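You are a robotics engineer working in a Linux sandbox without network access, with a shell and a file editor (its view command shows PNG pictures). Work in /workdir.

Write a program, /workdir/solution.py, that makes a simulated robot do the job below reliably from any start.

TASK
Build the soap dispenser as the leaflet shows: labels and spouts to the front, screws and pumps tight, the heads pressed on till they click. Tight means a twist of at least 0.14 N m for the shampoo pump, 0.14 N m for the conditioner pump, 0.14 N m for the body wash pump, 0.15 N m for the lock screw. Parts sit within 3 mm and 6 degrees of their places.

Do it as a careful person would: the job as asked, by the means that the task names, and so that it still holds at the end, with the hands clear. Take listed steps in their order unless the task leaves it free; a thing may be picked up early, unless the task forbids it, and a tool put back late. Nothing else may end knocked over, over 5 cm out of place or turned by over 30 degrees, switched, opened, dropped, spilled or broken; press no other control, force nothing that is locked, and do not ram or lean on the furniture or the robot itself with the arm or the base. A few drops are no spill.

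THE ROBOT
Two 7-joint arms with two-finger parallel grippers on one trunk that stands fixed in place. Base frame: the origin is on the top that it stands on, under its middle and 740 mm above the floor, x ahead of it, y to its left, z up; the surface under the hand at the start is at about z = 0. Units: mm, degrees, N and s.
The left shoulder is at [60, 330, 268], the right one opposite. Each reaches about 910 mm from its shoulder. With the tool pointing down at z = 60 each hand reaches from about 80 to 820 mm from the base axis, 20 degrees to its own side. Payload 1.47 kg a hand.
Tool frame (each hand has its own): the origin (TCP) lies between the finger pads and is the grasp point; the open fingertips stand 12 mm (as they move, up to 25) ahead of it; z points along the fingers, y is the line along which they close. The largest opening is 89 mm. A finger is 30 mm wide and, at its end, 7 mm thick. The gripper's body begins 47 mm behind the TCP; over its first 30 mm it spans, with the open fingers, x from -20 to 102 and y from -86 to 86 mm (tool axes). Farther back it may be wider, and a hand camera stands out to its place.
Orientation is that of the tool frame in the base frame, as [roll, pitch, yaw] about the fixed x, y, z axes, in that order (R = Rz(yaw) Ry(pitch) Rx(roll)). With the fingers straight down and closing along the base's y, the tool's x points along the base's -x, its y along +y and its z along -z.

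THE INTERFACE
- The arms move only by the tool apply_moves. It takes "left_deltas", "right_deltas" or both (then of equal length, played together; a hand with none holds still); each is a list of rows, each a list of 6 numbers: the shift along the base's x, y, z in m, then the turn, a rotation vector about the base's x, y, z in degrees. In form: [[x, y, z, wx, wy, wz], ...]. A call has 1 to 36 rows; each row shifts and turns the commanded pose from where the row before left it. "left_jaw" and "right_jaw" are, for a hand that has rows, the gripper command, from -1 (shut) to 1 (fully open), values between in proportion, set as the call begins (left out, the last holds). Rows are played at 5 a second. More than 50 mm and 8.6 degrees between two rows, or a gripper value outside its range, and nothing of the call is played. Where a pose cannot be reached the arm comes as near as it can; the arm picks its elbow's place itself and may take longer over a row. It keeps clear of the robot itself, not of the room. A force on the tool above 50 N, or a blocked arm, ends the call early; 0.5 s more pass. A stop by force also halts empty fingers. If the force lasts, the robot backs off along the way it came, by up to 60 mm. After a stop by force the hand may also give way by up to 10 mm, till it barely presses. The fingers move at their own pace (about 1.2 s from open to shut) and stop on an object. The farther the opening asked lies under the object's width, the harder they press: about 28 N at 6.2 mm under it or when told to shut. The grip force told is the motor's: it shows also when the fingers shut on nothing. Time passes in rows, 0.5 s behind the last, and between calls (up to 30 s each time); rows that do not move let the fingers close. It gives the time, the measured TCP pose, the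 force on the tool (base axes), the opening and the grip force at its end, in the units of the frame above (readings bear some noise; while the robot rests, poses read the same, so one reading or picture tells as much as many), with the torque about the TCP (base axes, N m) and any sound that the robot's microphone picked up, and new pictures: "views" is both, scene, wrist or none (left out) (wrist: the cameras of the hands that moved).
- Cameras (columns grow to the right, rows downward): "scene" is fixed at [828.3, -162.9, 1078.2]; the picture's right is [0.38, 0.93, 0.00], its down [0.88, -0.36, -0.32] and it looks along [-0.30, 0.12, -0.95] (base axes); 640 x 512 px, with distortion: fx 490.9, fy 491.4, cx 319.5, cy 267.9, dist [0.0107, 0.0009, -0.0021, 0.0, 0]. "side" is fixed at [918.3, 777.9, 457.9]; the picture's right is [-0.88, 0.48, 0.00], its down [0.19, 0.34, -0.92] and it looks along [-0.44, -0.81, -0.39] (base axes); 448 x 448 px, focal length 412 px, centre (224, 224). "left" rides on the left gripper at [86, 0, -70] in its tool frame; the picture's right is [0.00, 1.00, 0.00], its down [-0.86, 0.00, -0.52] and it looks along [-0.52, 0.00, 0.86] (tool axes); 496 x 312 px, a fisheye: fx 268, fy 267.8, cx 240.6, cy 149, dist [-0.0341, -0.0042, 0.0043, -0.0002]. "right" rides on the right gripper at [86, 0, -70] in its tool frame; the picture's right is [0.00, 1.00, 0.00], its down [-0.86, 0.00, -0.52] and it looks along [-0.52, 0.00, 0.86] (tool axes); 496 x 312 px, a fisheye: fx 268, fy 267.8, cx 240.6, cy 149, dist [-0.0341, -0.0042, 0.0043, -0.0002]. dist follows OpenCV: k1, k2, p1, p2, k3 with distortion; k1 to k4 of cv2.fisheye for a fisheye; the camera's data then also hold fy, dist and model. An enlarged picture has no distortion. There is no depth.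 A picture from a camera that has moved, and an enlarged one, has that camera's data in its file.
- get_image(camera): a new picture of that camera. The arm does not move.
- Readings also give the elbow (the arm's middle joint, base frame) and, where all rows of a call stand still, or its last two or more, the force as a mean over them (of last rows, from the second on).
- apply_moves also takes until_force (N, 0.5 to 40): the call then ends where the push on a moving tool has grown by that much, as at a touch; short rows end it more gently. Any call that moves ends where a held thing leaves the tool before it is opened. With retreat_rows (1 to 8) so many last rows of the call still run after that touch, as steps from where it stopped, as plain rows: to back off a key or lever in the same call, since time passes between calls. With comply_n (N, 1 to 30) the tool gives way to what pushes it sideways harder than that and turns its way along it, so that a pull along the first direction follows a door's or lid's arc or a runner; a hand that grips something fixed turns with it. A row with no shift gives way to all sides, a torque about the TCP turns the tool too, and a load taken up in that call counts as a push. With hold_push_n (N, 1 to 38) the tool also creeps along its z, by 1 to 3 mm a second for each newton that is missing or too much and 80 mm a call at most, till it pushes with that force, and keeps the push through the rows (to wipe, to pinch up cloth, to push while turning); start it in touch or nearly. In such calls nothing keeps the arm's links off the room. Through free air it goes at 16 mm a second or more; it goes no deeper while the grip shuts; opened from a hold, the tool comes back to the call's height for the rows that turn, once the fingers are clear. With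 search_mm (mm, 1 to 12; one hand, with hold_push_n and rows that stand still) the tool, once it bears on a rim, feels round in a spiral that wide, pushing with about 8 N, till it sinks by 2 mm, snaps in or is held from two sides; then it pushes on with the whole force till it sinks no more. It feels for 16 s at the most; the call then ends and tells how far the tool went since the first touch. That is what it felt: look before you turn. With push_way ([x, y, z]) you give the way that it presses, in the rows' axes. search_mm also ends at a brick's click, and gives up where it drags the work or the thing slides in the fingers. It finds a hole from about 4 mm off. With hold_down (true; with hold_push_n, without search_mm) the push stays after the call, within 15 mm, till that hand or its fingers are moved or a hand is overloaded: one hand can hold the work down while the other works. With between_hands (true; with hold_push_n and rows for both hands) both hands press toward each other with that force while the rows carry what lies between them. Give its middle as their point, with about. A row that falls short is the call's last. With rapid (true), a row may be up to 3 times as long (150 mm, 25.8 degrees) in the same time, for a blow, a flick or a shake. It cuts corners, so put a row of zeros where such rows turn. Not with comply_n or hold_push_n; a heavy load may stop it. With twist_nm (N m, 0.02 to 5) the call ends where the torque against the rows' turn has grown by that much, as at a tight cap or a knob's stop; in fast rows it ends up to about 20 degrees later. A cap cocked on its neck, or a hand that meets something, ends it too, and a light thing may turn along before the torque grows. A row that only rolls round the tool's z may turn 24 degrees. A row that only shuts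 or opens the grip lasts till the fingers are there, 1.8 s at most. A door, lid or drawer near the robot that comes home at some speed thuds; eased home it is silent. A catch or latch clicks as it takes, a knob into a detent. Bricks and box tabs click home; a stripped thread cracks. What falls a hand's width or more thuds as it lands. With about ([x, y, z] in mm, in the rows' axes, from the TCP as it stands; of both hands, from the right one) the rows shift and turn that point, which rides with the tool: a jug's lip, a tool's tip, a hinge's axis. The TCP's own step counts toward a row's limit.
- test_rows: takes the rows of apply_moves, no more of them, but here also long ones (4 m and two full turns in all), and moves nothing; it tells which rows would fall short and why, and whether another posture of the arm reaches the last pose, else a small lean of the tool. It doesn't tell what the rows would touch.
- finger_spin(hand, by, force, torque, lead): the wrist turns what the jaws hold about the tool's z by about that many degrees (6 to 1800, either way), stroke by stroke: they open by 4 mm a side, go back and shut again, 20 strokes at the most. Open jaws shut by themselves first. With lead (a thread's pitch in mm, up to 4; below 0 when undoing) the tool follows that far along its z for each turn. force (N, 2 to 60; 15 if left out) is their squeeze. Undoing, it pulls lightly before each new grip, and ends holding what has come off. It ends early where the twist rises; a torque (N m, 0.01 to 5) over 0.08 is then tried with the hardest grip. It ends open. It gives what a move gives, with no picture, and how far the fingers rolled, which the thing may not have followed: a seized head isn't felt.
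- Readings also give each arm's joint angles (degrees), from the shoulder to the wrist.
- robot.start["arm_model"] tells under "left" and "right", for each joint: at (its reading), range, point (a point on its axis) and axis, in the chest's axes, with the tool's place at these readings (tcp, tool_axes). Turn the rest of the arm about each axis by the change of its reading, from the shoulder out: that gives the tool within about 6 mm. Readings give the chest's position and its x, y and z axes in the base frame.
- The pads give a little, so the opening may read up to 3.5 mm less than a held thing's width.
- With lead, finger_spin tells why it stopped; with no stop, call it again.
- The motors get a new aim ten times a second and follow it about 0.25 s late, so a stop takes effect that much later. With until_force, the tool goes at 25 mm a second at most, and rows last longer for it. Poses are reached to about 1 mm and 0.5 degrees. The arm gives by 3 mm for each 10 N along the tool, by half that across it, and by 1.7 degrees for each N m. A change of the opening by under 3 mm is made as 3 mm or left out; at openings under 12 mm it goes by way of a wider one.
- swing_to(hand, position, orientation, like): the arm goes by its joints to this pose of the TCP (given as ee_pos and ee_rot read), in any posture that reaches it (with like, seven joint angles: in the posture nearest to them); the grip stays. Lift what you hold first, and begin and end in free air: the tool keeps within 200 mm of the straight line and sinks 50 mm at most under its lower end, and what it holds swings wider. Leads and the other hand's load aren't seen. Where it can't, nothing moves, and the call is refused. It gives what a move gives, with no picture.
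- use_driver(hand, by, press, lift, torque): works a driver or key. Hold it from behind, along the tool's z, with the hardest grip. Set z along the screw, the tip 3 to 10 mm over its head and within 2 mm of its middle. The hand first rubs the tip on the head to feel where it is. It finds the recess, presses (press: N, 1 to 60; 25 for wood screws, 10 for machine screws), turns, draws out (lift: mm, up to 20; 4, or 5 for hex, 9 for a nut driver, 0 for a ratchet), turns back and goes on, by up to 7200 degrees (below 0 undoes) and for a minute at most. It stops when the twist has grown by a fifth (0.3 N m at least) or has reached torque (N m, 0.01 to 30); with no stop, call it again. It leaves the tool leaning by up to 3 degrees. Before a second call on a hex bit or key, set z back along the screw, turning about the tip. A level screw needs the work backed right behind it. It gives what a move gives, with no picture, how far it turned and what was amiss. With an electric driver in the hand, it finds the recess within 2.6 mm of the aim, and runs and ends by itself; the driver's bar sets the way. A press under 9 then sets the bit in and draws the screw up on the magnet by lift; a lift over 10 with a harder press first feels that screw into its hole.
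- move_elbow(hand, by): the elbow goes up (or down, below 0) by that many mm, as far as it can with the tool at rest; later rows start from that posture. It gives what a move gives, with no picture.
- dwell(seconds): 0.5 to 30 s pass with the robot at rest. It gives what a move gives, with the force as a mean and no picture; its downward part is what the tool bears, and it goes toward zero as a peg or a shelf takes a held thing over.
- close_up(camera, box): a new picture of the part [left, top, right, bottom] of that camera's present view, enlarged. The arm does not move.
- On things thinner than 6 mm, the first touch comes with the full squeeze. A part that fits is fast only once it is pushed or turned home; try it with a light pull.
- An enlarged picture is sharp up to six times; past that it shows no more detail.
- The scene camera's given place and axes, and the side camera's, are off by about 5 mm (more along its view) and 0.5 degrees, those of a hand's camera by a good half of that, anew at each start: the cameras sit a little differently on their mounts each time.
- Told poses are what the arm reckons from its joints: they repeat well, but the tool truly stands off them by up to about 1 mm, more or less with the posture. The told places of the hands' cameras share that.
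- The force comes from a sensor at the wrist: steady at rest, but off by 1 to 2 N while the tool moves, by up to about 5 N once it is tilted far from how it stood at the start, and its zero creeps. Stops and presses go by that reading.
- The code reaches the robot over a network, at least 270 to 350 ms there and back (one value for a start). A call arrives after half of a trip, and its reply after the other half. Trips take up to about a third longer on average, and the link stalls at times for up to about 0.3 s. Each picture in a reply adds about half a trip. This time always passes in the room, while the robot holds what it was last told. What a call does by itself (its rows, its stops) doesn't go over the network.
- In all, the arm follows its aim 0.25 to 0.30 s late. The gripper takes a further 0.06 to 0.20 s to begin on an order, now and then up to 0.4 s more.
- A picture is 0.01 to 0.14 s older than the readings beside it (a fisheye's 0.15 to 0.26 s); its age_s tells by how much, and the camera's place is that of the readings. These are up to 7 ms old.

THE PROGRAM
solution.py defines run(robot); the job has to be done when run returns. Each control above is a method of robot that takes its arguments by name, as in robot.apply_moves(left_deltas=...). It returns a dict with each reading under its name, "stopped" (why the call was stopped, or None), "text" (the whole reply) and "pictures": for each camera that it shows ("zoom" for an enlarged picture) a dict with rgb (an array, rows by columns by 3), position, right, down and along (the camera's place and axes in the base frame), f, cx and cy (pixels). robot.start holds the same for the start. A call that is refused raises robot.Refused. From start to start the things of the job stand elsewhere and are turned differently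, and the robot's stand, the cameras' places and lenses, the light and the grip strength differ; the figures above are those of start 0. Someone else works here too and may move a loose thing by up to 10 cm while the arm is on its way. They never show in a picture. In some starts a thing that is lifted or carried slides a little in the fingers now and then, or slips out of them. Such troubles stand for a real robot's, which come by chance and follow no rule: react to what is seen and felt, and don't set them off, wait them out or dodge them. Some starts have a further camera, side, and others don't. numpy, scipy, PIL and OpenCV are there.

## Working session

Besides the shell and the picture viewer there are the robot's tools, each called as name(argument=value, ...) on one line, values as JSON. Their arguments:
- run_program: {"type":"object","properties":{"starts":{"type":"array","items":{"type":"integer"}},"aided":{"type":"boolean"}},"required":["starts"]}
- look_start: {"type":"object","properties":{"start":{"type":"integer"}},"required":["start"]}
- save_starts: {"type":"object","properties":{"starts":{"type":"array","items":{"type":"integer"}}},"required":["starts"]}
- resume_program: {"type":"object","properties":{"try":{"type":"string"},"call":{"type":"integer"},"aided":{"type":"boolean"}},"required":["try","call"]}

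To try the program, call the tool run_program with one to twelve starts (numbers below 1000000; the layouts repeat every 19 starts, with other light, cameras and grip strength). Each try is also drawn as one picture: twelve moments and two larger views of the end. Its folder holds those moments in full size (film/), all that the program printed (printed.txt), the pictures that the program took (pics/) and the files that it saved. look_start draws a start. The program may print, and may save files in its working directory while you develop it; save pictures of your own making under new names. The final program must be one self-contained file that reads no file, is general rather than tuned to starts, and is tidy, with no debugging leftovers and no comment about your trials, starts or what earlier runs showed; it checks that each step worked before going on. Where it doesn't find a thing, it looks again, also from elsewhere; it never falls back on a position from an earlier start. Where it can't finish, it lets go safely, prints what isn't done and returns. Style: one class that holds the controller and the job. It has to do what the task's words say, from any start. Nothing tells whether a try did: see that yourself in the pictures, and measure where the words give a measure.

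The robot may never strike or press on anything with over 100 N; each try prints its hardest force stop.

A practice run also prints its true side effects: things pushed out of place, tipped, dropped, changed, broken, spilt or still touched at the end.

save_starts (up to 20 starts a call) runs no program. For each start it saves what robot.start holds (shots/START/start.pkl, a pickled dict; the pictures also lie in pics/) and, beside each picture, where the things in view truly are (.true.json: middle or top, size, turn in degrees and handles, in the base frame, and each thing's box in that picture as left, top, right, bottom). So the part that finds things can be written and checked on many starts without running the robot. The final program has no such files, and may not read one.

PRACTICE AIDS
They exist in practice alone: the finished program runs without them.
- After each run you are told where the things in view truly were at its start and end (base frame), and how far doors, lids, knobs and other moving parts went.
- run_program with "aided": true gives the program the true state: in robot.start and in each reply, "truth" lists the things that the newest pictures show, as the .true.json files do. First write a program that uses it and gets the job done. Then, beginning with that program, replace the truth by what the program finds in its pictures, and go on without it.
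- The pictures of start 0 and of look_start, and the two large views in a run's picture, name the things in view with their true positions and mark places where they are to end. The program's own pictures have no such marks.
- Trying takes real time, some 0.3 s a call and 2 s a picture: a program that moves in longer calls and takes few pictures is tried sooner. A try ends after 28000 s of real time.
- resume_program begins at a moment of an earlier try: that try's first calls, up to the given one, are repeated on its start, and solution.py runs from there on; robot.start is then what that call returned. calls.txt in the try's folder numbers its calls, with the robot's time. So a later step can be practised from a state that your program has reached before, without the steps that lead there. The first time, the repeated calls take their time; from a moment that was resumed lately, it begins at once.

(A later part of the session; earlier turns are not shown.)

run_program(starts=[152,153,156,157,158,159,161,163,164,165,168,169], aided=true)

```text
start 152: the program ran to its end; ended at 834 s after 342 calls; force stops 0; side effects: disp key is still touched; picture: runs/019_start152/film.png
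truly, at the start (base frame, mm): dispenser stand middle [496.0, 10.0, 58.0], turned 102.0 degrees; shampoo flask middle [408.0, -251.0, 67.0], turned 83.0 degrees; body wash flask middle [397.0, -335.0, 67.0], turned 83.0 degrees; conditioner flask middle [386.0, -419.0, 67.0], turned 83.0 degrees; drip grid middle [553.0, 265.0, 16.0], turned 93.0 degrees; bottle yoke middle [491.0, -347.0, 17.0], turned 83.0 degrees; drip pan middle [566.0, -357.0, 11.0], turned 83.0 degrees; shampoo pump middle [392.0, 298.0, 81.0], turned 93.0 degrees; body wash pump middle [395.0, 242.0, 81.0], turned 93.0 degrees; conditioner pump middle [390.0, 354.0, 81.0], turned 93.0 degrees; shampoo pump head middle [474.0, 366.0, 13.0], turned -175.0 degrees; conditioner pump head middle [488.0, 217.0, 13.0], turned 93.0 degrees; lock screw middle [603.0, 349.0, 16.0], turned 93.0 degrees; body wash pump head middle [486.0, 277.0, 13.0], turned 93.0 degrees; lock screw middle [605.0, 305.0, 16.0], turned 93.0 degrees; soap dispenser leaflet middle [203.0, 31.0, 133.0], turned 92.0 degrees
truly, at the end (base frame, mm): dispenser stand middle [496.0, 10.0, 58.0], turned 102.0 degrees; shampoo flask middle [490.0, -55.0, 73.0], turned 102.0 degrees; body wash flask middle [464.0, 66.0, 73.0], turned 102.0 degrees; conditioner flask middle [477.0, 6.0, 73.0], turned 102.0 degrees; drip grid middle [552.0, 264.0, 16.0], turned 93.0 degrees; bottle yoke middle [477.0, 7.0, 118.0], turned 102.0 degrees; drip pan middle [566.0, -357.0, 11.0], turned 83.0 degrees; shampoo pump middle [392.0, 297.0, 81.0], turned 93.0 degrees; body wash pump middle [394.0, 241.0, 81.0], turned 93.0 degrees; conditioner pump middle [389.0, 353.0, 81.0], turned 93.0 degrees; shampoo pump head middle [473.0, 365.0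, 13.0], turned -175.0 degrees; conditioner pump head middle [488.0, 216.0, 13.0], turned 93.0 degrees; lock screw middle [603.0, 349.0, 16.0], turned 93.0 degrees; body wash pump head middle [485.0, 276.0, 13.0], turned 93.0 degrees; lock screw middle [455.0, 107.0, 115.0], turned 59.0 degrees; hex key middle [603.0, 397.0, 100.0], turned 92.0 degrees
key: the key met something over its place
key: the left hand does not reach [601. 398. 141.]
clearing the hands: the left hand does not reach [601. 398. 132.]
clearing the hands: the left hand does not reach [601. 398. 132.]
BAD ['key']

start 153: the program ran to its end; ended at 1037 s after 418 calls; force stops 0; side effects: none; picture: runs/019_start153/film.png
truly, at the start (base frame, mm): dispenser stand middle [492.0, 5.0, 58.0], turned 111.0 degrees; shampoo flask middle [398.0, -224.0, 67.0], turned 89.0 degrees; body wash flask middle [398.0, -309.0, 67.0], turned 89.0 degrees; conditioner flask middle [397.0, -394.0, 67.0], turned 89.0 degrees; drip grid middle [551.0, 257.0, 16.0], turned 88.0 degrees; bottle yoke middle [493.0, -310.0, 17.0], turned 89.0 degrees; drip pan middle [568.0, -311.0, 11.0], turned 89.0 degrees; shampoo pump middle [394.0, 303.0, 81.0], turned 88.0 degrees; body wash pump middle [392.0, 247.0, 81.0], turned 88.0 degrees; conditioner pump middle [396.0, 359.0, 81.0], turned 88.0 degrees; shampoo pump head middle [488.0, 334.0, 13.0], turned 88.0 degrees; conditioner pump head middle [483.0, 214.0, 13.0], turned 88.0 degrees; lock screw middle [608.0, 337.0, 16.0], turned 88.0 degrees; body wash pump head middle [485.0, 274.0, 13.0], turned 88.0 degrees; lock screw middle [607.0, 293.0, 16.0], turned 88.0 degrees; pump tray middle [499.0, 299.0, 58.0], turned 88.0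 degrees
truly, at the end (base frame, mm): dispenser stand middle [491.0, 5.0, 58.0], turned 112.0 degrees; shampoo flask middle [496.0, -61.0, 73.0], turned 112.0 degrees; body wash flask middle [450.0, 54.0, 73.0], turned 111.0 degrees; conditioner flask middle [472.0, -3.0, 73.0], turned 112.0 degrees; drip grid middle [552.0, 256.0, 16.0], turned 88.0 degrees; bottle yoke middle [473.0, -4.0, 118.0], turned 111.0 degrees; drip pan middle [568.0, -311.0, 11.0], turned 89.0 degrees; shampoo pump middle [396.0, 301.0, 81.0], turned 88.0 degrees; body wash pump middle [393.0, 246.0, 81.0], turned 87.0 degrees; conditioner pump middle [397.0, 358.0, 81.0], turned 89.0 degrees; shampoo pump head middle [414.0, 301.0, 151.0], turned 90.0 degrees; conditioner pump head middle [415.0, 358.0, 149.0], turned 89.0 degrees; lock screw middle [609.0, 336.0, 16.0], turned 88.0 degrees; body wash pump head middle [411.0, 245.0, 148.0], turned 88.0 degrees; lock screw middle [434.0, 94.0, 115.0], turned 15.0 degrees; guest towel middle [256.0, 535.0, 24.0], its own corners [[373.0, 495.0, 7.0], [357.0, 599.0, 7.0], [149.0, 599.0, 25.0], [131.0, 475.0, 49.0]], 26% lying open
BAD []

start 156: the program ran to its end; ended at 955 s after 394 calls; force stops 0; side effects: none; picture: runs/019_start156/film.png
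truly, at the start (base frame, mm): dispenser stand middle [460.0, 23.0, 58.0], turned 22.0 degrees; shampoo flask middle [386.0, -178.0, 67.0], turned 94.0 degrees; body wash flask middle [392.0, -263.0, 67.0], turned 94.0 degrees; conditioner flask middle [398.0, -348.0, 67.0], turned 94.0 degrees; drip grid middle [533.0, 318.0, 16.0], turned 88.0 degrees; bottle yoke middle [486.0, -256.0, 17.0], turned 94.0 degrees; drip pan middle [561.0, -251.0, 11.0], turned 94.0 degrees; shampoo pump middle [375.0, 363.0, 81.0], turned 88.0 degrees; body wash pump middle [373.0, 307.0, 81.0], turned 88.0 degrees; conditioner pump middle [377.0, 419.0, 81.0], turned 88.0 degrees; shampoo pump head middle [469.0, 395.0, 13.0], turned 88.0 degrees; conditioner pump head middle [465.0, 275.0, 13.0], turned 88.0 degrees; lock screw middle [589.0, 398.0, 16.0], turned 88.0 degrees; body wash pump head middle [467.0, 335.0, 13.0], turned 88.0 degrees; lock screw middle [588.0, 354.0, 16.0], turned 88.0 degrees; pump tray middle [480.0, 359.0, 58.0], turned 88.0 degrees
truly, at the end (base frame, mm): dispenser stand middle [460.0, 23.0, 58.0], turned 22.0 degrees; shampoo flask middle [394.0, 19.0, 73.0], turned 22.0 degrees; body wash flask middle [510.0, 65.0, 73.0], turned 22.0 degrees; conditioner flask middle [452.0, 42.0, 73.0], turned 22.0 degrees; drip grid middle [533.0, 318.0, 16.0], turned 88.0 degrees; bottle yoke middle [452.0, 42.0, 118.0], turned 21.0 degrees; drip pan middle [561.0, -251.0, 11.0], turned 94.0 degrees; shampoo pump middle [376.0, 363.0, 81.0], turned 88.0 degrees; body wash pump middle [373.0, 306.0, 81.0], turned 90.0 degrees; conditioner pump middle [378.0, 418.0, 81.0], turned 88.0 degrees; shampoo pump head middle [394.0, 362.0, 149.0], turned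 89.0 degrees; conditioner pump head middle [396.0, 418.0, 149.0], turned 89.0 degrees; lock screw middle [356.0, 3.0, 115.0], turned -77.0 degrees; body wash pump head middle [391.0, 305.0, 150.0], turned 89.0 degrees; lock screw middle [588.0, 354.0, 16.0], turned 88.0 degrees; guest towel middle [256.0, 585.0, 24.0], its own corners [[373.0, 545.0, 7.0], [357.0, 649.0, 7.0], [149.0, 649.0, 25.0], [131.0, 525.0, 49.0]], 26% lying open
BAD []

start 157: the program ran to its end; ended at 1080 s after 417 calls; force stops 0; side effects: disp conditioner head is still touched; picture: runs/019_start157/film.png
truly, at the start (base frame, mm): dispenser stand middle [478.0, -14.0, 58.0], turned -83.0 degrees; shampoo flask middle [405.0, -233.0, 67.0], turned 83.0 degrees; body wash flask middle [394.0, -318.0, 67.0], turned 83.0 degrees; conditioner flask middle [383.0, -402.0, 67.0], turned 83.0 degrees; drip grid middle [542.0, 254.0, 16.0], turned 86.0 degrees; bottle yoke middle [489.0, -330.0, 17.0], turned 83.0 degrees; drip pan middle [563.0, -340.0, 11.0], turned 83.0 degrees; shampoo pump middle [387.0, 306.0, 81.0], turned 86.0 degrees; body wash pump middle [382.0, 250.0, 81.0], turned 86.0 degrees; conditioner pump middle [391.0, 362.0, 81.0], turned 86.0 degrees; shampoo pump head middle [482.0, 334.0, 13.0], turned 86.0 degrees; conditioner pump head middle [472.0, 214.0, 13.0], turned 86.0 degrees; lock screw middle [602.0, 331.0, 16.0], turned 86.0 degrees; body wash pump head middle [477.0, 274.0, 13.0], turned 86.0 degrees; lock screw middle [599.0, 287.0, 16.0], turned 86.0 degrees; pump tray middle [491.0, 298.0, 58.0], turned 86.0 degrees
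truly, at the end (base frame, mm): dispenser stand middle [478.0, -14.0, 58.0], turned -83.0 degrees; shampoo flask middle [491.0, 50.0, 73.0], turned -84.0 degrees; body wash flask middle [506.0, -73.0, 73.0], turned -83.0 degrees; conditioner flask middle [498.0, -12.0, 73.0], turned -84.0 degrees; drip grid middle [542.0, 254.0, 16.0], turned 86.0 degrees; bottle yoke middle [498.0, -11.0, 118.0], turned 96.0 degrees; drip pan middle [563.0, -340.0, 11.0], turned 83.0 degrees; shampoo pump middle [388.0, 306.0, 81.0], turned 85.0 degrees; body wash pump middle [383.0, 250.0, 81.0], turned 86.0 degrees; conditioner pump middle [391.0, 362.0, 81.0], turned 86.0 degrees; shampoo pump head middle [406.0, 305.0, 149.0], turned 85.0 degrees; conditioner pump head middle [412.0, 360.0, 159.0], turned 86.0 degrees; lock screw middle [486.0, 92.0, 115.0], turned 58.0 degrees; body wash pump head middle [477.0, 274.0, 13.0], turned 86.0 degrees; lock screw middle [599.0, 287.0, 16.0], turned 86.0 degrees; pump tray middle [492.0, 298.0, 58.0], turned 86.0 degrees
the green flask: the green flask does not go into its place
the yoke: the yoke slipped out of the fingers
time up

start 158: the program ran to its end; ended at 640 s after 238 calls; force stops 0; side effects: none; picture: runs/019_start158/film.png
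truly, at the start (base frame, mm): dispenser stand middle [537.0, -1.0, 58.0], turned 110.0 degrees; shampoo flask middle [449.0, -242.0, 67.0], turned 85.0 degrees; body wash flask middle [442.0, -327.0, 67.0], turned 85.0 degrees; conditioner flask middle [435.0, -412.0, 67.0], turned 85.0 degrees; drip grid middle [581.0, 256.0, 16.0], turned 87.0 degrees; bottle yoke middle [537.0, -335.0, 17.0], turned 85.0 degrees; drip pan middle [611.0, -341.0, 11.0], turned 85.0 degrees; shampoo pump middle [425.0, 305.0, 81.0], turned 87.0 degrees; body wash pump middle [422.0, 249.0, 81.0], turned 87.0 degrees; conditioner pump middle [428.0, 361.0, 81.0], turned 87.0 degrees; shampoo pump head middle [519.0, 335.0, 13.0], turned 87.0 degrees; conditioner pump head middle [512.0, 215.0, 13.0], turned 87.0 degrees; lock screw middle [640.0, 335.0, 16.0], turned 87.0 degrees; body wash pump head middle [505.0, 273.0, 13.0], turned -123.0 degrees; lock screw middle [653.0, 295.0, 16.0], turned 61.0 degrees; soap dispenser leaflet middle [256.0, -18.0, 133.0], turned 90.0 degrees
truly, at the end (base frame, mm): dispenser stand middle [537.0, -1.0, 58.0], turned 110.0 degrees; shampoo flask middle [540.0, -66.0, 73.0], turned 110.0 degrees; body wash flask middle [497.0, 50.0, 73.0], turned 110.0 degrees; conditioner flask middle [518.0, -8.0, 73.0], turned 110.0 degrees; drip grid middle [582.0, 256.0, 16.0], turned 87.0 degrees; bottle yoke middle [444.0, -27.0, 3.0], turned 109.0 degrees; drip pan middle [611.0, -342.0, 11.0], turned 85.0 degrees; shampoo pump middle [427.0, 304.0, 81.0], turned 88.0 degrees; body wash pump middle [422.0, 249.0, 81.0], turned 87.0 degrees; conditioner pump middle [430.0, 360.0, 81.0], turned 87.0 degrees; shampoo pump head middle [445.0,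 304.0, 153.0], turned 89.0 degrees; conditioner pump head middle [448.0, 360.0, 152.0], turned 90.0 degrees; lock screw middle [641.0, 335.0, 16.0], turned 87.0 degrees; body wash pump head middle [439.0, 248.0, 156.0], turned 87.0 degrees; lock screw middle [653.0, 295.0, 16.0], turned 61.0 degrees; guest towel middle [306.0, 535.0, 24.0], its own corners [[423.0, 495.0, 7.0], [407.0, 599.0, 7.0], [199.0, 599.0, 25.0], [181.0, 475.0, 49.0]], 26% lying open
the yoke: the yoke slipped out of the fingers
the yoke: the yoke slipped out of the fingers
blue head: the blue head does not sit in its place
blue head: the blue head does not sit in its place
BAD ['the yoke', 'blue head']

start 159: the program ran to its end; ended at 1082 s after 399 calls; force stops 1, the hardest at 50 N; side effects: none; picture: runs/019_start159/film.png
truly, at the start (base frame, mm): dispenser stand middle [503.0, -38.0, 58.0], turned -155.0 degrees; shampoo flask middle [394.0, -235.0, 67.0], turned 95.0 degrees; body wash flask middle [401.0, -320.0, 67.0], turned 95.0 degrees; conditioner flask middle [408.0, -405.0, 67.0], turned 95.0 degrees; drip grid middle [548.0, 261.0, 16.0], turned 86.0 degrees; bottle yoke middle [496.0, -312.0, 17.0], turned 95.0 degrees; drip pan middle [570.0, -306.0, 11.0], turned 95.0 degrees; shampoo pump middle [392.0, 312.0, 81.0], turned 86.0 degrees; body wash pump middle [388.0, 256.0, 81.0], turned 86.0 degrees; conditioner pump middle [396.0, 368.0, 81.0], turned 86.0 degrees; shampoo pump head middle [486.0, 340.0, 13.0], turned 86.0 degrees; conditioner pump head middle [478.0, 221.0, 13.0], turned 86.0 degrees; lock screw middle [607.0, 339.0, 16.0], turned 86.0 degrees; body wash pump head middle [490.0, 284.0, 13.0], turned 139.0 degrees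; lock screw middle [604.0, 295.0, 16.0], turned 86.0 degrees; bottle tray middle [481.0, -314.0, 7.0], turned 95.0 degrees
truly, at the end (base frame, mm): dispenser stand middle [503.0, -37.0, 58.0], turned -155.0 degrees; shampoo flask middle [567.0, -29.0, 73.0], turned -155.0 degrees; body wash flask middle [454.0, -81.0, 73.0], turned -156.0 degrees; conditioner flask middle [511.0, -55.0, 73.0], turned -156.0 degrees; drip grid middle [548.0, 261.0, 16.0], turned 86.0 degrees; bottle yoke middle [511.0, -54.0, 118.0], turned -154.0 degrees; drip pan middle [570.0, -306.0, 11.0], turned 95.0 degrees; shampoo pump middle [393.0, 312.0, 81.0], turned 86.0 degrees; body wash pump middle [388.0, 256.0, 81.0], turned 86.0 degrees; conditioner pump middle [395.0, 368.0, 81.0], turned 83.0 degrees; shampoo pump head middle [411.0, 310.0, 148.0], turned 86.0 degrees; conditioner pump head middle [413.0, 367.0, 155.0], turned 87.0 degrees; lock screw middle [416.0, -99.0, 115.0], turned -104.0 degrees; body wash pump head middle [490.0, 284.0, 13.0], turned 139.0 degrees; lock screw middle [604.0, 295.0, 16.0], turned 86.0 degrees; pump tray middle [497.0, 305.0, 58.0], turned 86.0 degrees
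the first screw: the left hand was stopped: stopped in row 6 (left hand): the force on the tool passed its limit at 50 N (the readings are from after the stop); the commanded pose is now the measured one
time up

start 161: the program ran to its end; ended at 1081 s after 434 calls; force stops 0; side effects: none; picture: runs/019_start161/film.png
truly, at the start (base frame, mm): dispenser stand middle [561.0, 32.0, 58.0], turned 153.0 degrees; shampoo flask middle [453.0, -185.0, 67.0], turned 92.0 degrees; body wash flask middle [456.0, -269.0, 67.0], turned 92.0 degrees; conditioner flask middle [459.0, -354.0, 67.0], turned 92.0 degrees; drip grid middle [598.0, 315.0, 16.0], turned 93.0 degrees; bottle yoke middle [551.0, -266.0, 17.0], turned 92.0 degrees; drip pan middle [626.0, -264.0, 11.0], turned 92.0 degrees; shampoo pump middle [437.0, 347.0, 81.0], turned 93.0 degrees; body wash pump middle [439.0, 291.0, 81.0], turned 93.0 degrees; conditioner pump middle [434.0, 403.0, 81.0], turned 93.0 degrees; shampoo pump head middle [528.0, 387.0, 13.0], turned 93.0 degrees; conditioner pump head middle [533.0, 267.0, 13.0], turned 93.0 degrees; lock screw middle [648.0, 399.0, 16.0], turned 93.0 degrees; body wash pump head middle [531.0, 320.0, 13.0], turned 151.0 degrees; lock screw middle [650.0, 355.0, 16.0], turned 93.0 degrees; soap dispenser leaflet middle [263.0, 83.0, 133.0], turned 86.0 degrees
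truly, at the end (base frame, mm): dispenser stand middle [561.0, 32.0, 58.0], turned 153.0 degrees; shampoo flask middle [607.0, -14.0, 73.0], turned 153.0 degrees; body wash flask middle [496.0, 43.0, 73.0], turned 153.0 degrees; conditioner flask middle [552.0, 15.0, 73.0], turned 153.0 degrees; drip grid middle [598.0, 315.0, 16.0], turned 93.0 degrees; bottle yoke middle [552.0, 14.0, 118.0], turned -27.0 degrees; drip pan middle [626.0, -264.0, 11.0], turned 92.0 degrees; shampoo pump middle [438.0, 347.0, 81.0], turned 92.0 degrees; body wash pump middle [440.0, 292.0, 81.0], turned 93.0 degrees; conditioner pump middle [434.0, 403.0, 81.0], turned 93.0 degrees; shampoo pump head middle [456.0, 348.0, 150.0], turned 92.0 degrees; conditioner pump head middle [533.0, 267.0, 13.0], turned 93.0 degrees; lock screw middle [459.0, 62.0, 115.0], turned -65.0 degrees; body wash pump head middle [458.0, 293.0, 151.0], turned 93.0 degrees; lock screw middle [650.0, 355.0, 16.0], turned 93.0 degrees; pump tray middle [542.0, 352.0, 58.0], turned 93.0 degrees
green head: there is no way to grip the green head
green head: there is no way to grip the green head
time up

start 163: the program ran to its end; ended at 1041 s after 429 calls; force stops 0; side effects: none; picture: runs/019_start163/film.png
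truly, at the start (base frame, mm): dispenser stand middle [539.0, 96.0, 58.0], turned -17.0 degrees; shampoo flask middle [445.0, -180.0, 67.0], turned 90.0 degrees; body wash flask middle [445.0, -265.0, 67.0], turned 90.0 degrees; conditioner flask middle [445.0, -350.0, 67.0], turned 90.0 degrees; drip grid middle [587.0, 320.0, 16.0], turned 92.0 degrees; bottle yoke middle [540.0, -265.0, 17.0], turned 90.0 degrees; drip pan middle [615.0, -265.0, 11.0], turned 90.0 degrees; shampoo pump middle [427.0, 355.0, 81.0], turned 92.0 degrees; body wash pump middle [429.0, 299.0, 81.0], turned 92.0 degrees; conditioner pump middle [425.0, 411.0, 81.0], turned 92.0 degrees; shampoo pump head middle [518.0, 393.0, 13.0], turned 92.0 degrees; conditioner pump head middle [522.0, 273.0, 13.0], turned 92.0 degrees; lock screw middle [639.0, 404.0, 16.0], turned 92.0 degrees; body wash pump head middle [520.0, 333.0, 13.0], turned 92.0 degrees; lock screw middle [655.0, 348.0, 16.0], turned -95.0 degrees; soap dispenser leaflet middle [262.0, 128.0, 133.0], turned 93.0 degrees
truly, at the end (base frame, mm): dispenser stand middle [539.0, 97.0, 58.0], turned -17.0 degrees; shampoo flask middle [485.0, 134.0, 73.0], turned -17.0 degrees; body wash flask middle [604.0, 99.0, 73.0], turned -17.0 degrees; conditioner flask middle [545.0, 116.0, 73.0], turned -17.0 degrees; drip grid middle [587.0, 320.0, 16.0], turned 92.0 degrees; bottle yoke middle [545.0, 116.0, 118.0], turned -17.0 degrees; drip pan middle [615.0, -265.0, 11.0], turned 90.0 degrees; shampoo pump middle [429.0, 355.0, 81.0], turned 92.0 degrees; body wash pump middle [428.0, 300.0, 81.0], turned 92.0 degrees; conditioner pump middle [426.0, 411.0, 81.0], turned 92.0 degrees; shampoo pump head middle [446.0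, 356.0, 149.0], turned 91.0 degrees; conditioner pump head middle [444.0, 411.0, 150.0], turned 90.0 degrees; lock screw middle [445.0, 147.0, 115.0], turned -45.0 degrees; body wash pump head middle [446.0, 300.0, 150.0], turned 91.0 degrees; lock screw middle [656.0, 348.0, 16.0], turned -95.0 degrees; guest towel middle [306.0, 585.0, 24.0], its own corners [[423.0, 545.0, 7.0], [407.0, 649.0, 7.0], [199.0, 649.0, 25.0], [181.0, 525.0, 49.0]], 26% lying open
tightening the first screw: the fingers did not close on the screw
BAD []

start 164: the program ran to its end; ended at 1052 s after 412 calls; force stops 0; side effects: none; picture: runs/019_start164/film.png
truly, at the start (base frame, mm): dispenser stand middle [528.0, 6.0, 58.0], turned -34.0 degrees; shampoo flask middle [446.0, -232.0, 67.0], turned 92.0 degrees; body wash flask middle [449.0, -317.0, 67.0], turned 92.0 degrees; conditioner flask middle [453.0, -402.0, 67.0], turned 92.0 degrees; drip grid middle [587.0, 257.0, 16.0], turned 89.0 degrees; bottle yoke middle [544.0, -313.0, 17.0], turned 92.0 degrees; drip pan middle [619.0, -310.0, 11.0], turned 92.0 degrees; shampoo pump middle [429.0, 301.0, 81.0], turned 89.0 degrees; body wash pump middle [428.0, 245.0, 81.0], turned 89.0 degrees; conditioner pump middle [430.0, 357.0, 81.0], turned 89.0 degrees; shampoo pump head middle [522.0, 334.0, 13.0], turned 89.0 degrees; conditioner pump head middle [519.0, 214.0, 13.0], turned 89.0 degrees; lock screw middle [657.0, 332.0, 16.0], turned -177.0 degrees; body wash pump head middle [521.0, 274.0, 13.0], turned 89.0 degrees; lock screw middle [642.0, 294.0, 16.0], turned 89.0 degrees; soap dispenser leaflet middle [259.0, 23.0, 133.0], turned 94.0 degrees
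truly, at the end (base frame, mm): dispenser stand middle [528.0, 7.0, 58.0], turned -34.0 degrees; shampoo flask middle [487.0, 57.0, 73.0], turned -34.0 degrees; body wash flask middle [591.0, -12.0, 73.0], turned -34.0 degrees; conditioner flask middle [539.0, 23.0, 73.0], turned -34.0 degrees; drip grid middle [587.0, 257.0, 16.0], turned 89.0 degrees; bottle yoke middle [538.0, 23.0, 118.0], turned 146.0 degrees; drip pan middle [619.0, -310.0, 11.0], turned 92.0 degrees; shampoo pump middle [429.0, 301.0, 81.0], turned 89.0 degrees; body wash pump middle [429.0, 244.0, 81.0], turned 89.0 degrees; conditioner pump middle [432.0, 357.0, 81.0], turned 88.0 degrees; shampoo pump head middle [475.0, 421.0, 13.0], turned 137.0 degrees; conditioner pump head middle [449.0, 357.0, 149.0], turned 89.0 degrees; lock screw middle [452.0, 81.0, 115.0], turned 137.0 degrees; body wash pump head middle [446.0, 244.0, 149.0], turned 89.0 degrees; lock screw middle [642.0, 294.0, 16.0], turned 89.0 degrees; guest towel middle [306.0, 535.0, 24.0], its own corners [[423.0, 495.0, 7.0], [407.0, 599.0, 7.0], [199.0, 599.0, 25.0], [181.0, 475.0, 49.0]], 26% lying open
tightening the first screw: the fingers did not close on the screw
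orange head: the orange head is not where it should be
orange head: there is no way to grip the orange head
BAD ['orange head']

start 165: the program ran to its end; ended at 1073 s after 409 calls; force stops 0; side effects: none; picture: runs/019_start165/film.png
truly, at the start (base frame, mm): dispenser stand middle [551.0, 50.0, 58.0], turned -37.0 degrees; shampoo flask middle [443.0, -185.0, 67.0], turned 95.0 degrees; body wash flask middle [451.0, -270.0, 67.0], turned 95.0 degrees; conditioner flask middle [459.0, -355.0, 67.0], turned 95.0 degrees; drip grid middle [579.0, 325.0, 16.0], turned 90.0 degrees; bottle yoke middle [545.0, -261.0, 17.0], turned 95.0 degrees; drip pan middle [620.0, -254.0, 11.0], turned 95.0 degrees; shampoo pump middle [420.0, 365.0, 81.0], turned 90.0 degrees; body wash pump middle [420.0, 309.0, 81.0], turned 90.0 degrees; conditioner pump middle [420.0, 421.0, 81.0], turned 90.0 degrees; shampoo pump head middle [513.0, 400.0, 13.0], turned 90.0 degrees; conditioner pump head middle [525.0, 261.0, 13.0], turned 26.0 degrees; body wash pump head middle [513.0, 340.0, 13.0], turned 90.0 degrees; soap dispenser leaflet middle [264.0, 69.0, 133.0], turned 91.0 degrees; bottle tray middle [530.0, -263.0, 7.0], turned 95.0 degrees; pump tray middle [525.0, 365.0, 58.0], turned 90.0 degrees
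truly, at the end (base frame, mm): dispenser stand middle [551.0, 50.0, 58.0], turned -37.0 degrees; shampoo flask middle [512.0, 103.0, 73.0], turned -37.0 degrees; body wash flask middle [612.0, 29.0, 73.0], turned -37.0 degrees; conditioner flask middle [563.0, 66.0, 73.0], turned -37.0 degrees; drip grid middle [579.0, 325.0, 16.0], turned 90.0 degrees; bottle yoke middle [562.0, 67.0, 118.0], turned -37.0 degrees; drip pan middle [620.0, -254.0, 11.0], turned 95.0 degrees; shampoo pump middle [421.0, 365.0, 81.0], turned 90.0 degrees; body wash pump middle [420.0, 309.0, 81.0], turned 90.0 degrees; conditioner pump middle [420.0, 421.0, 81.0], turned 90.0 degrees; shampoo pump head middle [439.0, 365.0, 149.0], turned 89.0 degrees; conditioner pump head middle [502.0, 349.0, 24.0], turned 77.0 degrees; lock screw middle [479.0, 128.0, 115.0], turned -80.0 degrees; body wash pump head middle [512.0, 338.0, 13.0], turned 96.0 degrees; lock screw middle [633.0, 363.0, 16.0], turned 90.0 degrees; guest towel middle [306.0, 585.0, 24.0], its own corners [[423.0, 545.0, 7.0], [407.0, 649.0, 7.0], [199.0, 649.0, 25.0], [181.0, 525.0, 49.0]], 26% lying open
tightening the first screw: the fingers did not close on the screw
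green head: the green head is not where it should be
green head: there is no way to grip the green head
blue head: there is no way to grip the blue head
blue head: there is no way to grip the blue head
BAD ['green head', 'blue head']

start 168: the program ran to its end; ended at 909 s after 355 calls; force stops 0; side effects: disp key is still touched; picture: runs/019_start168/film.png
truly, at the start (base frame, mm): dispenser stand middle [536.0, 51.0, 58.0], turned -105.0 degrees; shampoo flask middle [432.0, -193.0, 67.0], turned 93.0 degrees; body wash flask middle [436.0, -278.0, 67.0], turned 93.0 degrees; conditioner flask middle [440.0, -363.0, 67.0], turned 93.0 degrees; drip grid middle [579.0, 325.0, 16.0], turned 90.0 degrees; bottle yoke middle [531.0, -273.0, 17.0], turned 93.0 degrees; drip pan middle [606.0, -270.0, 11.0], turned 93.0 degrees; shampoo pump middle [420.0, 365.0, 81.0], turned 90.0 degrees; body wash pump middle [420.0, 309.0, 81.0], turned 90.0 degrees; conditioner pump middle [420.0, 421.0, 81.0], turned 90.0 degrees; shampoo pump head middle [513.0, 400.0, 13.0], turned 90.0 degrees; conditioner pump head middle [513.0, 280.0, 13.0], turned 90.0 degrees; lock screw middle [633.0, 407.0, 16.0], turned 90.0 degrees; body wash pump head middle [504.0, 340.0, 13.0], turned 165.0 degrees; lock screw middle [633.0, 363.0, 16.0], turned 90.0 degrees; soap dispenser leaflet middle [260.0, 50.0, 133.0], turned 90.0 degrees
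truly, at the end (base frame, mm): dispenser stand middle [535.0, 51.0, 58.0], turned -105.0 degrees; shampoo flask middle [571.0, 105.0, 73.0], turned -105.0 degrees; body wash flask middle [539.0, -14.0, 73.0], turned -105.0 degrees; conditioner flask middle [555.0, 46.0, 73.0], turned -105.0 degrees; drip grid middle [578.0, 323.0, 16.0], turned 90.0 degrees; bottle yoke middle [555.0, 46.0, 118.0], turned 75.0 degrees; drip pan middle [606.0, -270.0, 11.0], turned 93.0 degrees; shampoo pump middle [420.0, 363.0, 81.0], turned 90.0 degrees; body wash pump middle [419.0, 308.0, 81.0], turned 90.0 degrees; conditioner pump middle [420.0, 419.0, 81.0], turned 90.0 degrees; shampoo pump head middle [512.0, 398.0, 13.0], turned 90.0 degrees; conditioner pump head middle [512.0, 278.0, 13.0], turned 90.0 degrees; lock screw middle [582.0, 146.0, 115.0], turned -51.0 degrees; body wash pump head middle [504.0, 338.0, 13.0], turned 165.0 degrees; lock screw middle [633.0, 360.0, 16.0], turned 90.0 degrees; hex key middle [634.0, 456.0, 100.0], turned 90.0 degrees
key: the key met something over its place
key: the key met something over its place
clearing the hands: the left hand does not reach [633. 456. 132.]
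clearing the hands: the left hand does not reach [633. 456. 132.]
BAD ['key']

start 169: the program ran to its end; ended at 1020 s after 376 calls; force stops 0; side effects: disp key is still touched; picture: runs/019_start169/film.png
truly, at the start (base frame, mm): dispenser stand middle [537.0, 77.0, 58.0], turned -111.0 degrees; shampoo flask middle [450.0, -144.0, 67.0], turned 90.0 degrees; body wash flask middle [450.0, -229.0, 67.0], turned 90.0 degrees; conditioner flask middle [449.0, -314.0, 67.0], turned 90.0 degrees; drip grid middle [582.0, 355.0, 16.0], turned 87.0 degrees; bottle yoke middle [545.0, -229.0, 17.0], turned 90.0 degrees; drip pan middle [620.0, -230.0, 11.0], turned 90.0 degrees; shampoo pump middle [426.0, 404.0, 81.0], turned 87.0 degrees; body wash pump middle [422.0, 348.0, 81.0], turned 87.0 degrees; conditioner pump middle [429.0, 460.0, 81.0], turned 87.0 degrees; shampoo pump head middle [533.0, 428.0, 13.0], turned 143.0 degrees; conditioner pump head middle [513.0, 314.0, 13.0], turned 87.0 degrees; body wash pump head middle [517.0, 374.0, 13.0], turned 87.0 degrees; soap dispenser leaflet middle [263.0, 39.0, 133.0], turned 92.0 degrees; pump tray middle [530.0, 398.0, 58.0], turned 87.0 degrees; bottle tray middle [530.0, -229.0, 7.0], turned 90.0 degrees
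truly, at the end (base frame, mm): dispenser stand middle [537.0, 77.0, 58.0], turned -111.0 degrees; shampoo flask middle [578.0, 128.0, 73.0], turned -111.0 degrees; body wash flask middle [534.0, 11.0, 73.0], turned -111.0 degrees; conditioner flask middle [556.0, 70.0, 73.0], turned -111.0 degrees; drip grid middle [583.0, 355.0, 16.0], turned 87.0 degrees; bottle yoke middle [557.0, 70.0, 118.0], turned 69.0 degrees; drip pan middle [620.0, -230.0, 11.0], turned 90.0 degrees; shampoo pump middle [426.0, 405.0, 81.0], turned 87.0 degrees; body wash pump middle [423.0, 349.0, 81.0], turned 87.0 degrees; conditioner pump middle [429.0, 461.0, 81.0], turned 87.0 degrees; shampoo pump head middle [533.0, 428.0, 13.0], turned 143.0 degrees; conditioner pump head middle [514.0, 314.0, 13.0], turned 87.0 degrees; body wash pump head middle [517.0, 374.0, 13.0], turned 87.0 degrees; lock screw middle [639.0, 390.0, 16.0], turned 87.0 degrees; hex key middle [649.0, 478.0, 100.0], turned 106.0 degrees; pump tray middle [531.0, 399.0, 58.0], turned 87.0 degrees
finding the parts: the left camera does not show the stand where it was
key: the key is not where it should be
key: the key met something over its place
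clearing the hands: the key met something as it was set down
clearing the hands: the left hand does not reach [648. 476. 132.]
BAD ['key']
```

```bash
cd /workdir; ls runs | tail -15; cat dev/t10.py
```

```text
018_start149
018_start150
018_start151
019_start152
019_start153
019_start156
019_start157
019_start158
019_start159
019_start161
019_start163
019_start164
019_start165
019_start168
019_start169
HANDLING['key']=Handling(17.5,(0,0,100),(0,180),0,180,42,2)
class Also(tuple):
    def __contains__(self,x): return x=='key' or tuple.__contains__(self,x)
class T10(Dev):
    rack=False
    def tyaw(self,hand):
        c=[t for t in self.state.get('truth') or [] if t['name']=='lock screw']
        if not c: return None
        t=min(c,key=lambda t:np.linalg.norm(np.array(t['centre'][:2])-self.tools[hand][:2,3]))
        st=[x['yaw'] for x in self.state['truth'] if x['name'] in('bottle yoke',)]
        return t['yaw']
    def quiet(self,hand,rows,**o):
        r=Builder.call(self,'apply_moves',**{hand+'_deltas':rows},**o); COUNT[0]+=1; self.tools[hand]=self.reading(hand)
        return (round(tool_yaw(self.reading(hand)),1),self.tyaw(hand),r[hand+'_torque'][2],'S' if r['stopped'] else '')
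    def regrip(self,hand,spin=0):
        self.jaws(hand,16); self.move(hand,shift(*self.spot)@downward(bearing(hand,self.tools[hand])+spin),rest=1); self.jaws(hand,0)
    def set_screw(self,name):
        if not self.load and name not in self.places: self.find_screws()
        seat=min((shift(side*POST_X,0,SCREW_SET-POST_TOP) for side in(-1,1)),key=lambda seat:apart(self.pose_of('yoke')@seat,shift(*shoulder('left'))))
        self.mount(name,seat,'yoke')
    def wring(self,hand,left,first):
        firm=Dev.wring(self,hand,left,first); log('WRUNG',firm,self.tyaw(hand))
        if firm and not hasattr(self,'spot'):
            self.spot=self.tools[hand][:3,3].copy(); q=lambda d,n=1,**o:self.quiet(hand,[[0,0,0,0,0,d]]*n,**o)
            self.regrip(hand,40); log('FAST again',q(-20,5),q(0)); self.regrip(hand,40); log('SLOW slip',q(-2,30),q(0))
            self.regrip(hand,-20); log('UNDO',q(0),[q(2) for _ in range(10)],[q(5) for _ in range(6)])
            self.regrip(hand,40); log('REDO',q(0),[q(-5) for _ in range(4)],[q(-2) for _ in range(20)])
            self.regrip(hand,-20); log('UNDO stop',q(0),[(t,q(1,12,twist_nm=t)) for t in(.16,.12,.08)],q(6,5))
            self.regrip(hand,40); log('REDO stop',q(0),[(t,q(-2,30,twist_nm=t)) for t in(.07,.1,.13,.16)])
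            self.regrip(hand,0); firm=Dev.wring(self,hand,0,False); log('WRUNG',firm,self.tyaw(hand))
        return firm
    def check_load(self,view,widely):
        global SCREWS
        old=SCREWS; SCREWS=Also(old)
        try: Dev.check_load(self,view,widely)
        finally: SCREWS=old
    def drive(self):
        name=SCREWS[0]; pose=self.pose_of(name); seat=inv(pose)@flat(*pose[:3,3]+[0,0,21],bearing('left',pose))
        if not self.load:
            p=self.plan('key',turned(pose@seat,180))
            if p[4]: log('key out of reach'); return
            self.take('key',name,seat)
        hand=self.load.hand; goal=self.align(3)
        self.reach(hand,shift(z=8)@goal,step=3); log('BEFORE KEY',self.tyaw(hand),self.held()[1][:3,3],[(t['name'],t['centre'],t['tilt']) for t in self.state.get('truth',[]) if t['name'] in('lock screw','hex key')])
        self.call('use_driver',hand=hand,by=360,press=10,lift=5,torque=.26); self.tools[hand]=self.reading(hand); log('AFTER KEY',self.tyaw(hand),'tip z',self.held()[1][2,3])
        q=lambda d,n=1,**o:self.quiet(hand,[[0,0,0,0,0,d]]*n,**o)
        log('KEY steps',q(0),[q(-2,twist_nm=.3) for _ in range(8)],q(3),q(0))
        self.rise(hand,15,step=3); origin=self.load.origin
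        self.load=self.load._replace(target='pump tray',place=inv(self.places['pump tray'])@origin); self.rack=True
        ok=self.peck_in(self.align(40),25); log('KEY back',ok)
        if ok: self.lower(hand,self.tool_for(origin),3,step=4,beyond=1); self.places['key']=origin; self.let_go()
    def expect(self,views,name,spans):
        if not(self.rack and name=='stand'): Dev.expect(self,views,name,spans)
    def rack_head(self,colour,mode):
        self.rack=True; name,pump=f'{colour} head',f'{colour} pump'
        if name not in self.mounted:
            self.places[pump]=flat(*self.places[pump][:3,3],yaw_of(self.places['pump tray']))
            self.fetch(name,pump,flat(0,0,STEM_TOP-SOCKET,-90)); self.clicked=False; self.insert(SOCKET); hand=self.load.hand; z=self.tool_for(self.destination())[2,3]
            if mode==0: self.press(hand,30)
            if mode==1: self.move(hand,shift(z=-34)@self.tools[hand],step=3,until_force=28)
            if mode==2: self.press(hand,8)
            log('PRESSED mode',mode,self.clicked,round(self.tools[hand][2,3]-z,1))
            self.confirm(self.release(),name)
        for force in(32,40):
            if not self.clicked: self.press_top(name,force)
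        log('HEAD',mode,self.clicked)
    def steps(self):
        for s in Dev.steps(self):
            if any(w in s.what for w in('finding','flask','yoke','first screw')): yield s
        yield Step(6.5,'key','key',self.drive)
        for k,c in enumerate(COLOURS): yield Step(8,c+' head',c+' head',partial(self.rack_head,c,(k+self.turnno)%3))
    def build(self):
        steps=list(self.steps()); bad=[]
        while steps:
            step=min((s for s in steps if s.stage==steps[0].stage),key=lambda s:s.stage<6 and self.hemmed_in(s.part)); steps.remove(step)
            try: ok=self.attempt(step,False)
            except Exception: log(traceback.format_exc()); ok=False
            if not ok:
                bad.append(step.what)
                if step.stage==1: break
                try: self.clear()
                except Exception: log(traceback.format_exc())
                if self.load: break
                if step.stage<6.5: steps=[s for s in steps if s.stage==8]
        self.clear(); print('BAD',bad); log('END',bad)
@guarded
def run(robot):
    global ATTEMPTS
    ATTEMPTS=2; b=T10(robot); b.turnno=b.layout(); log('LAYOUT',b.layout()); b.cap=1080; b.build()
```

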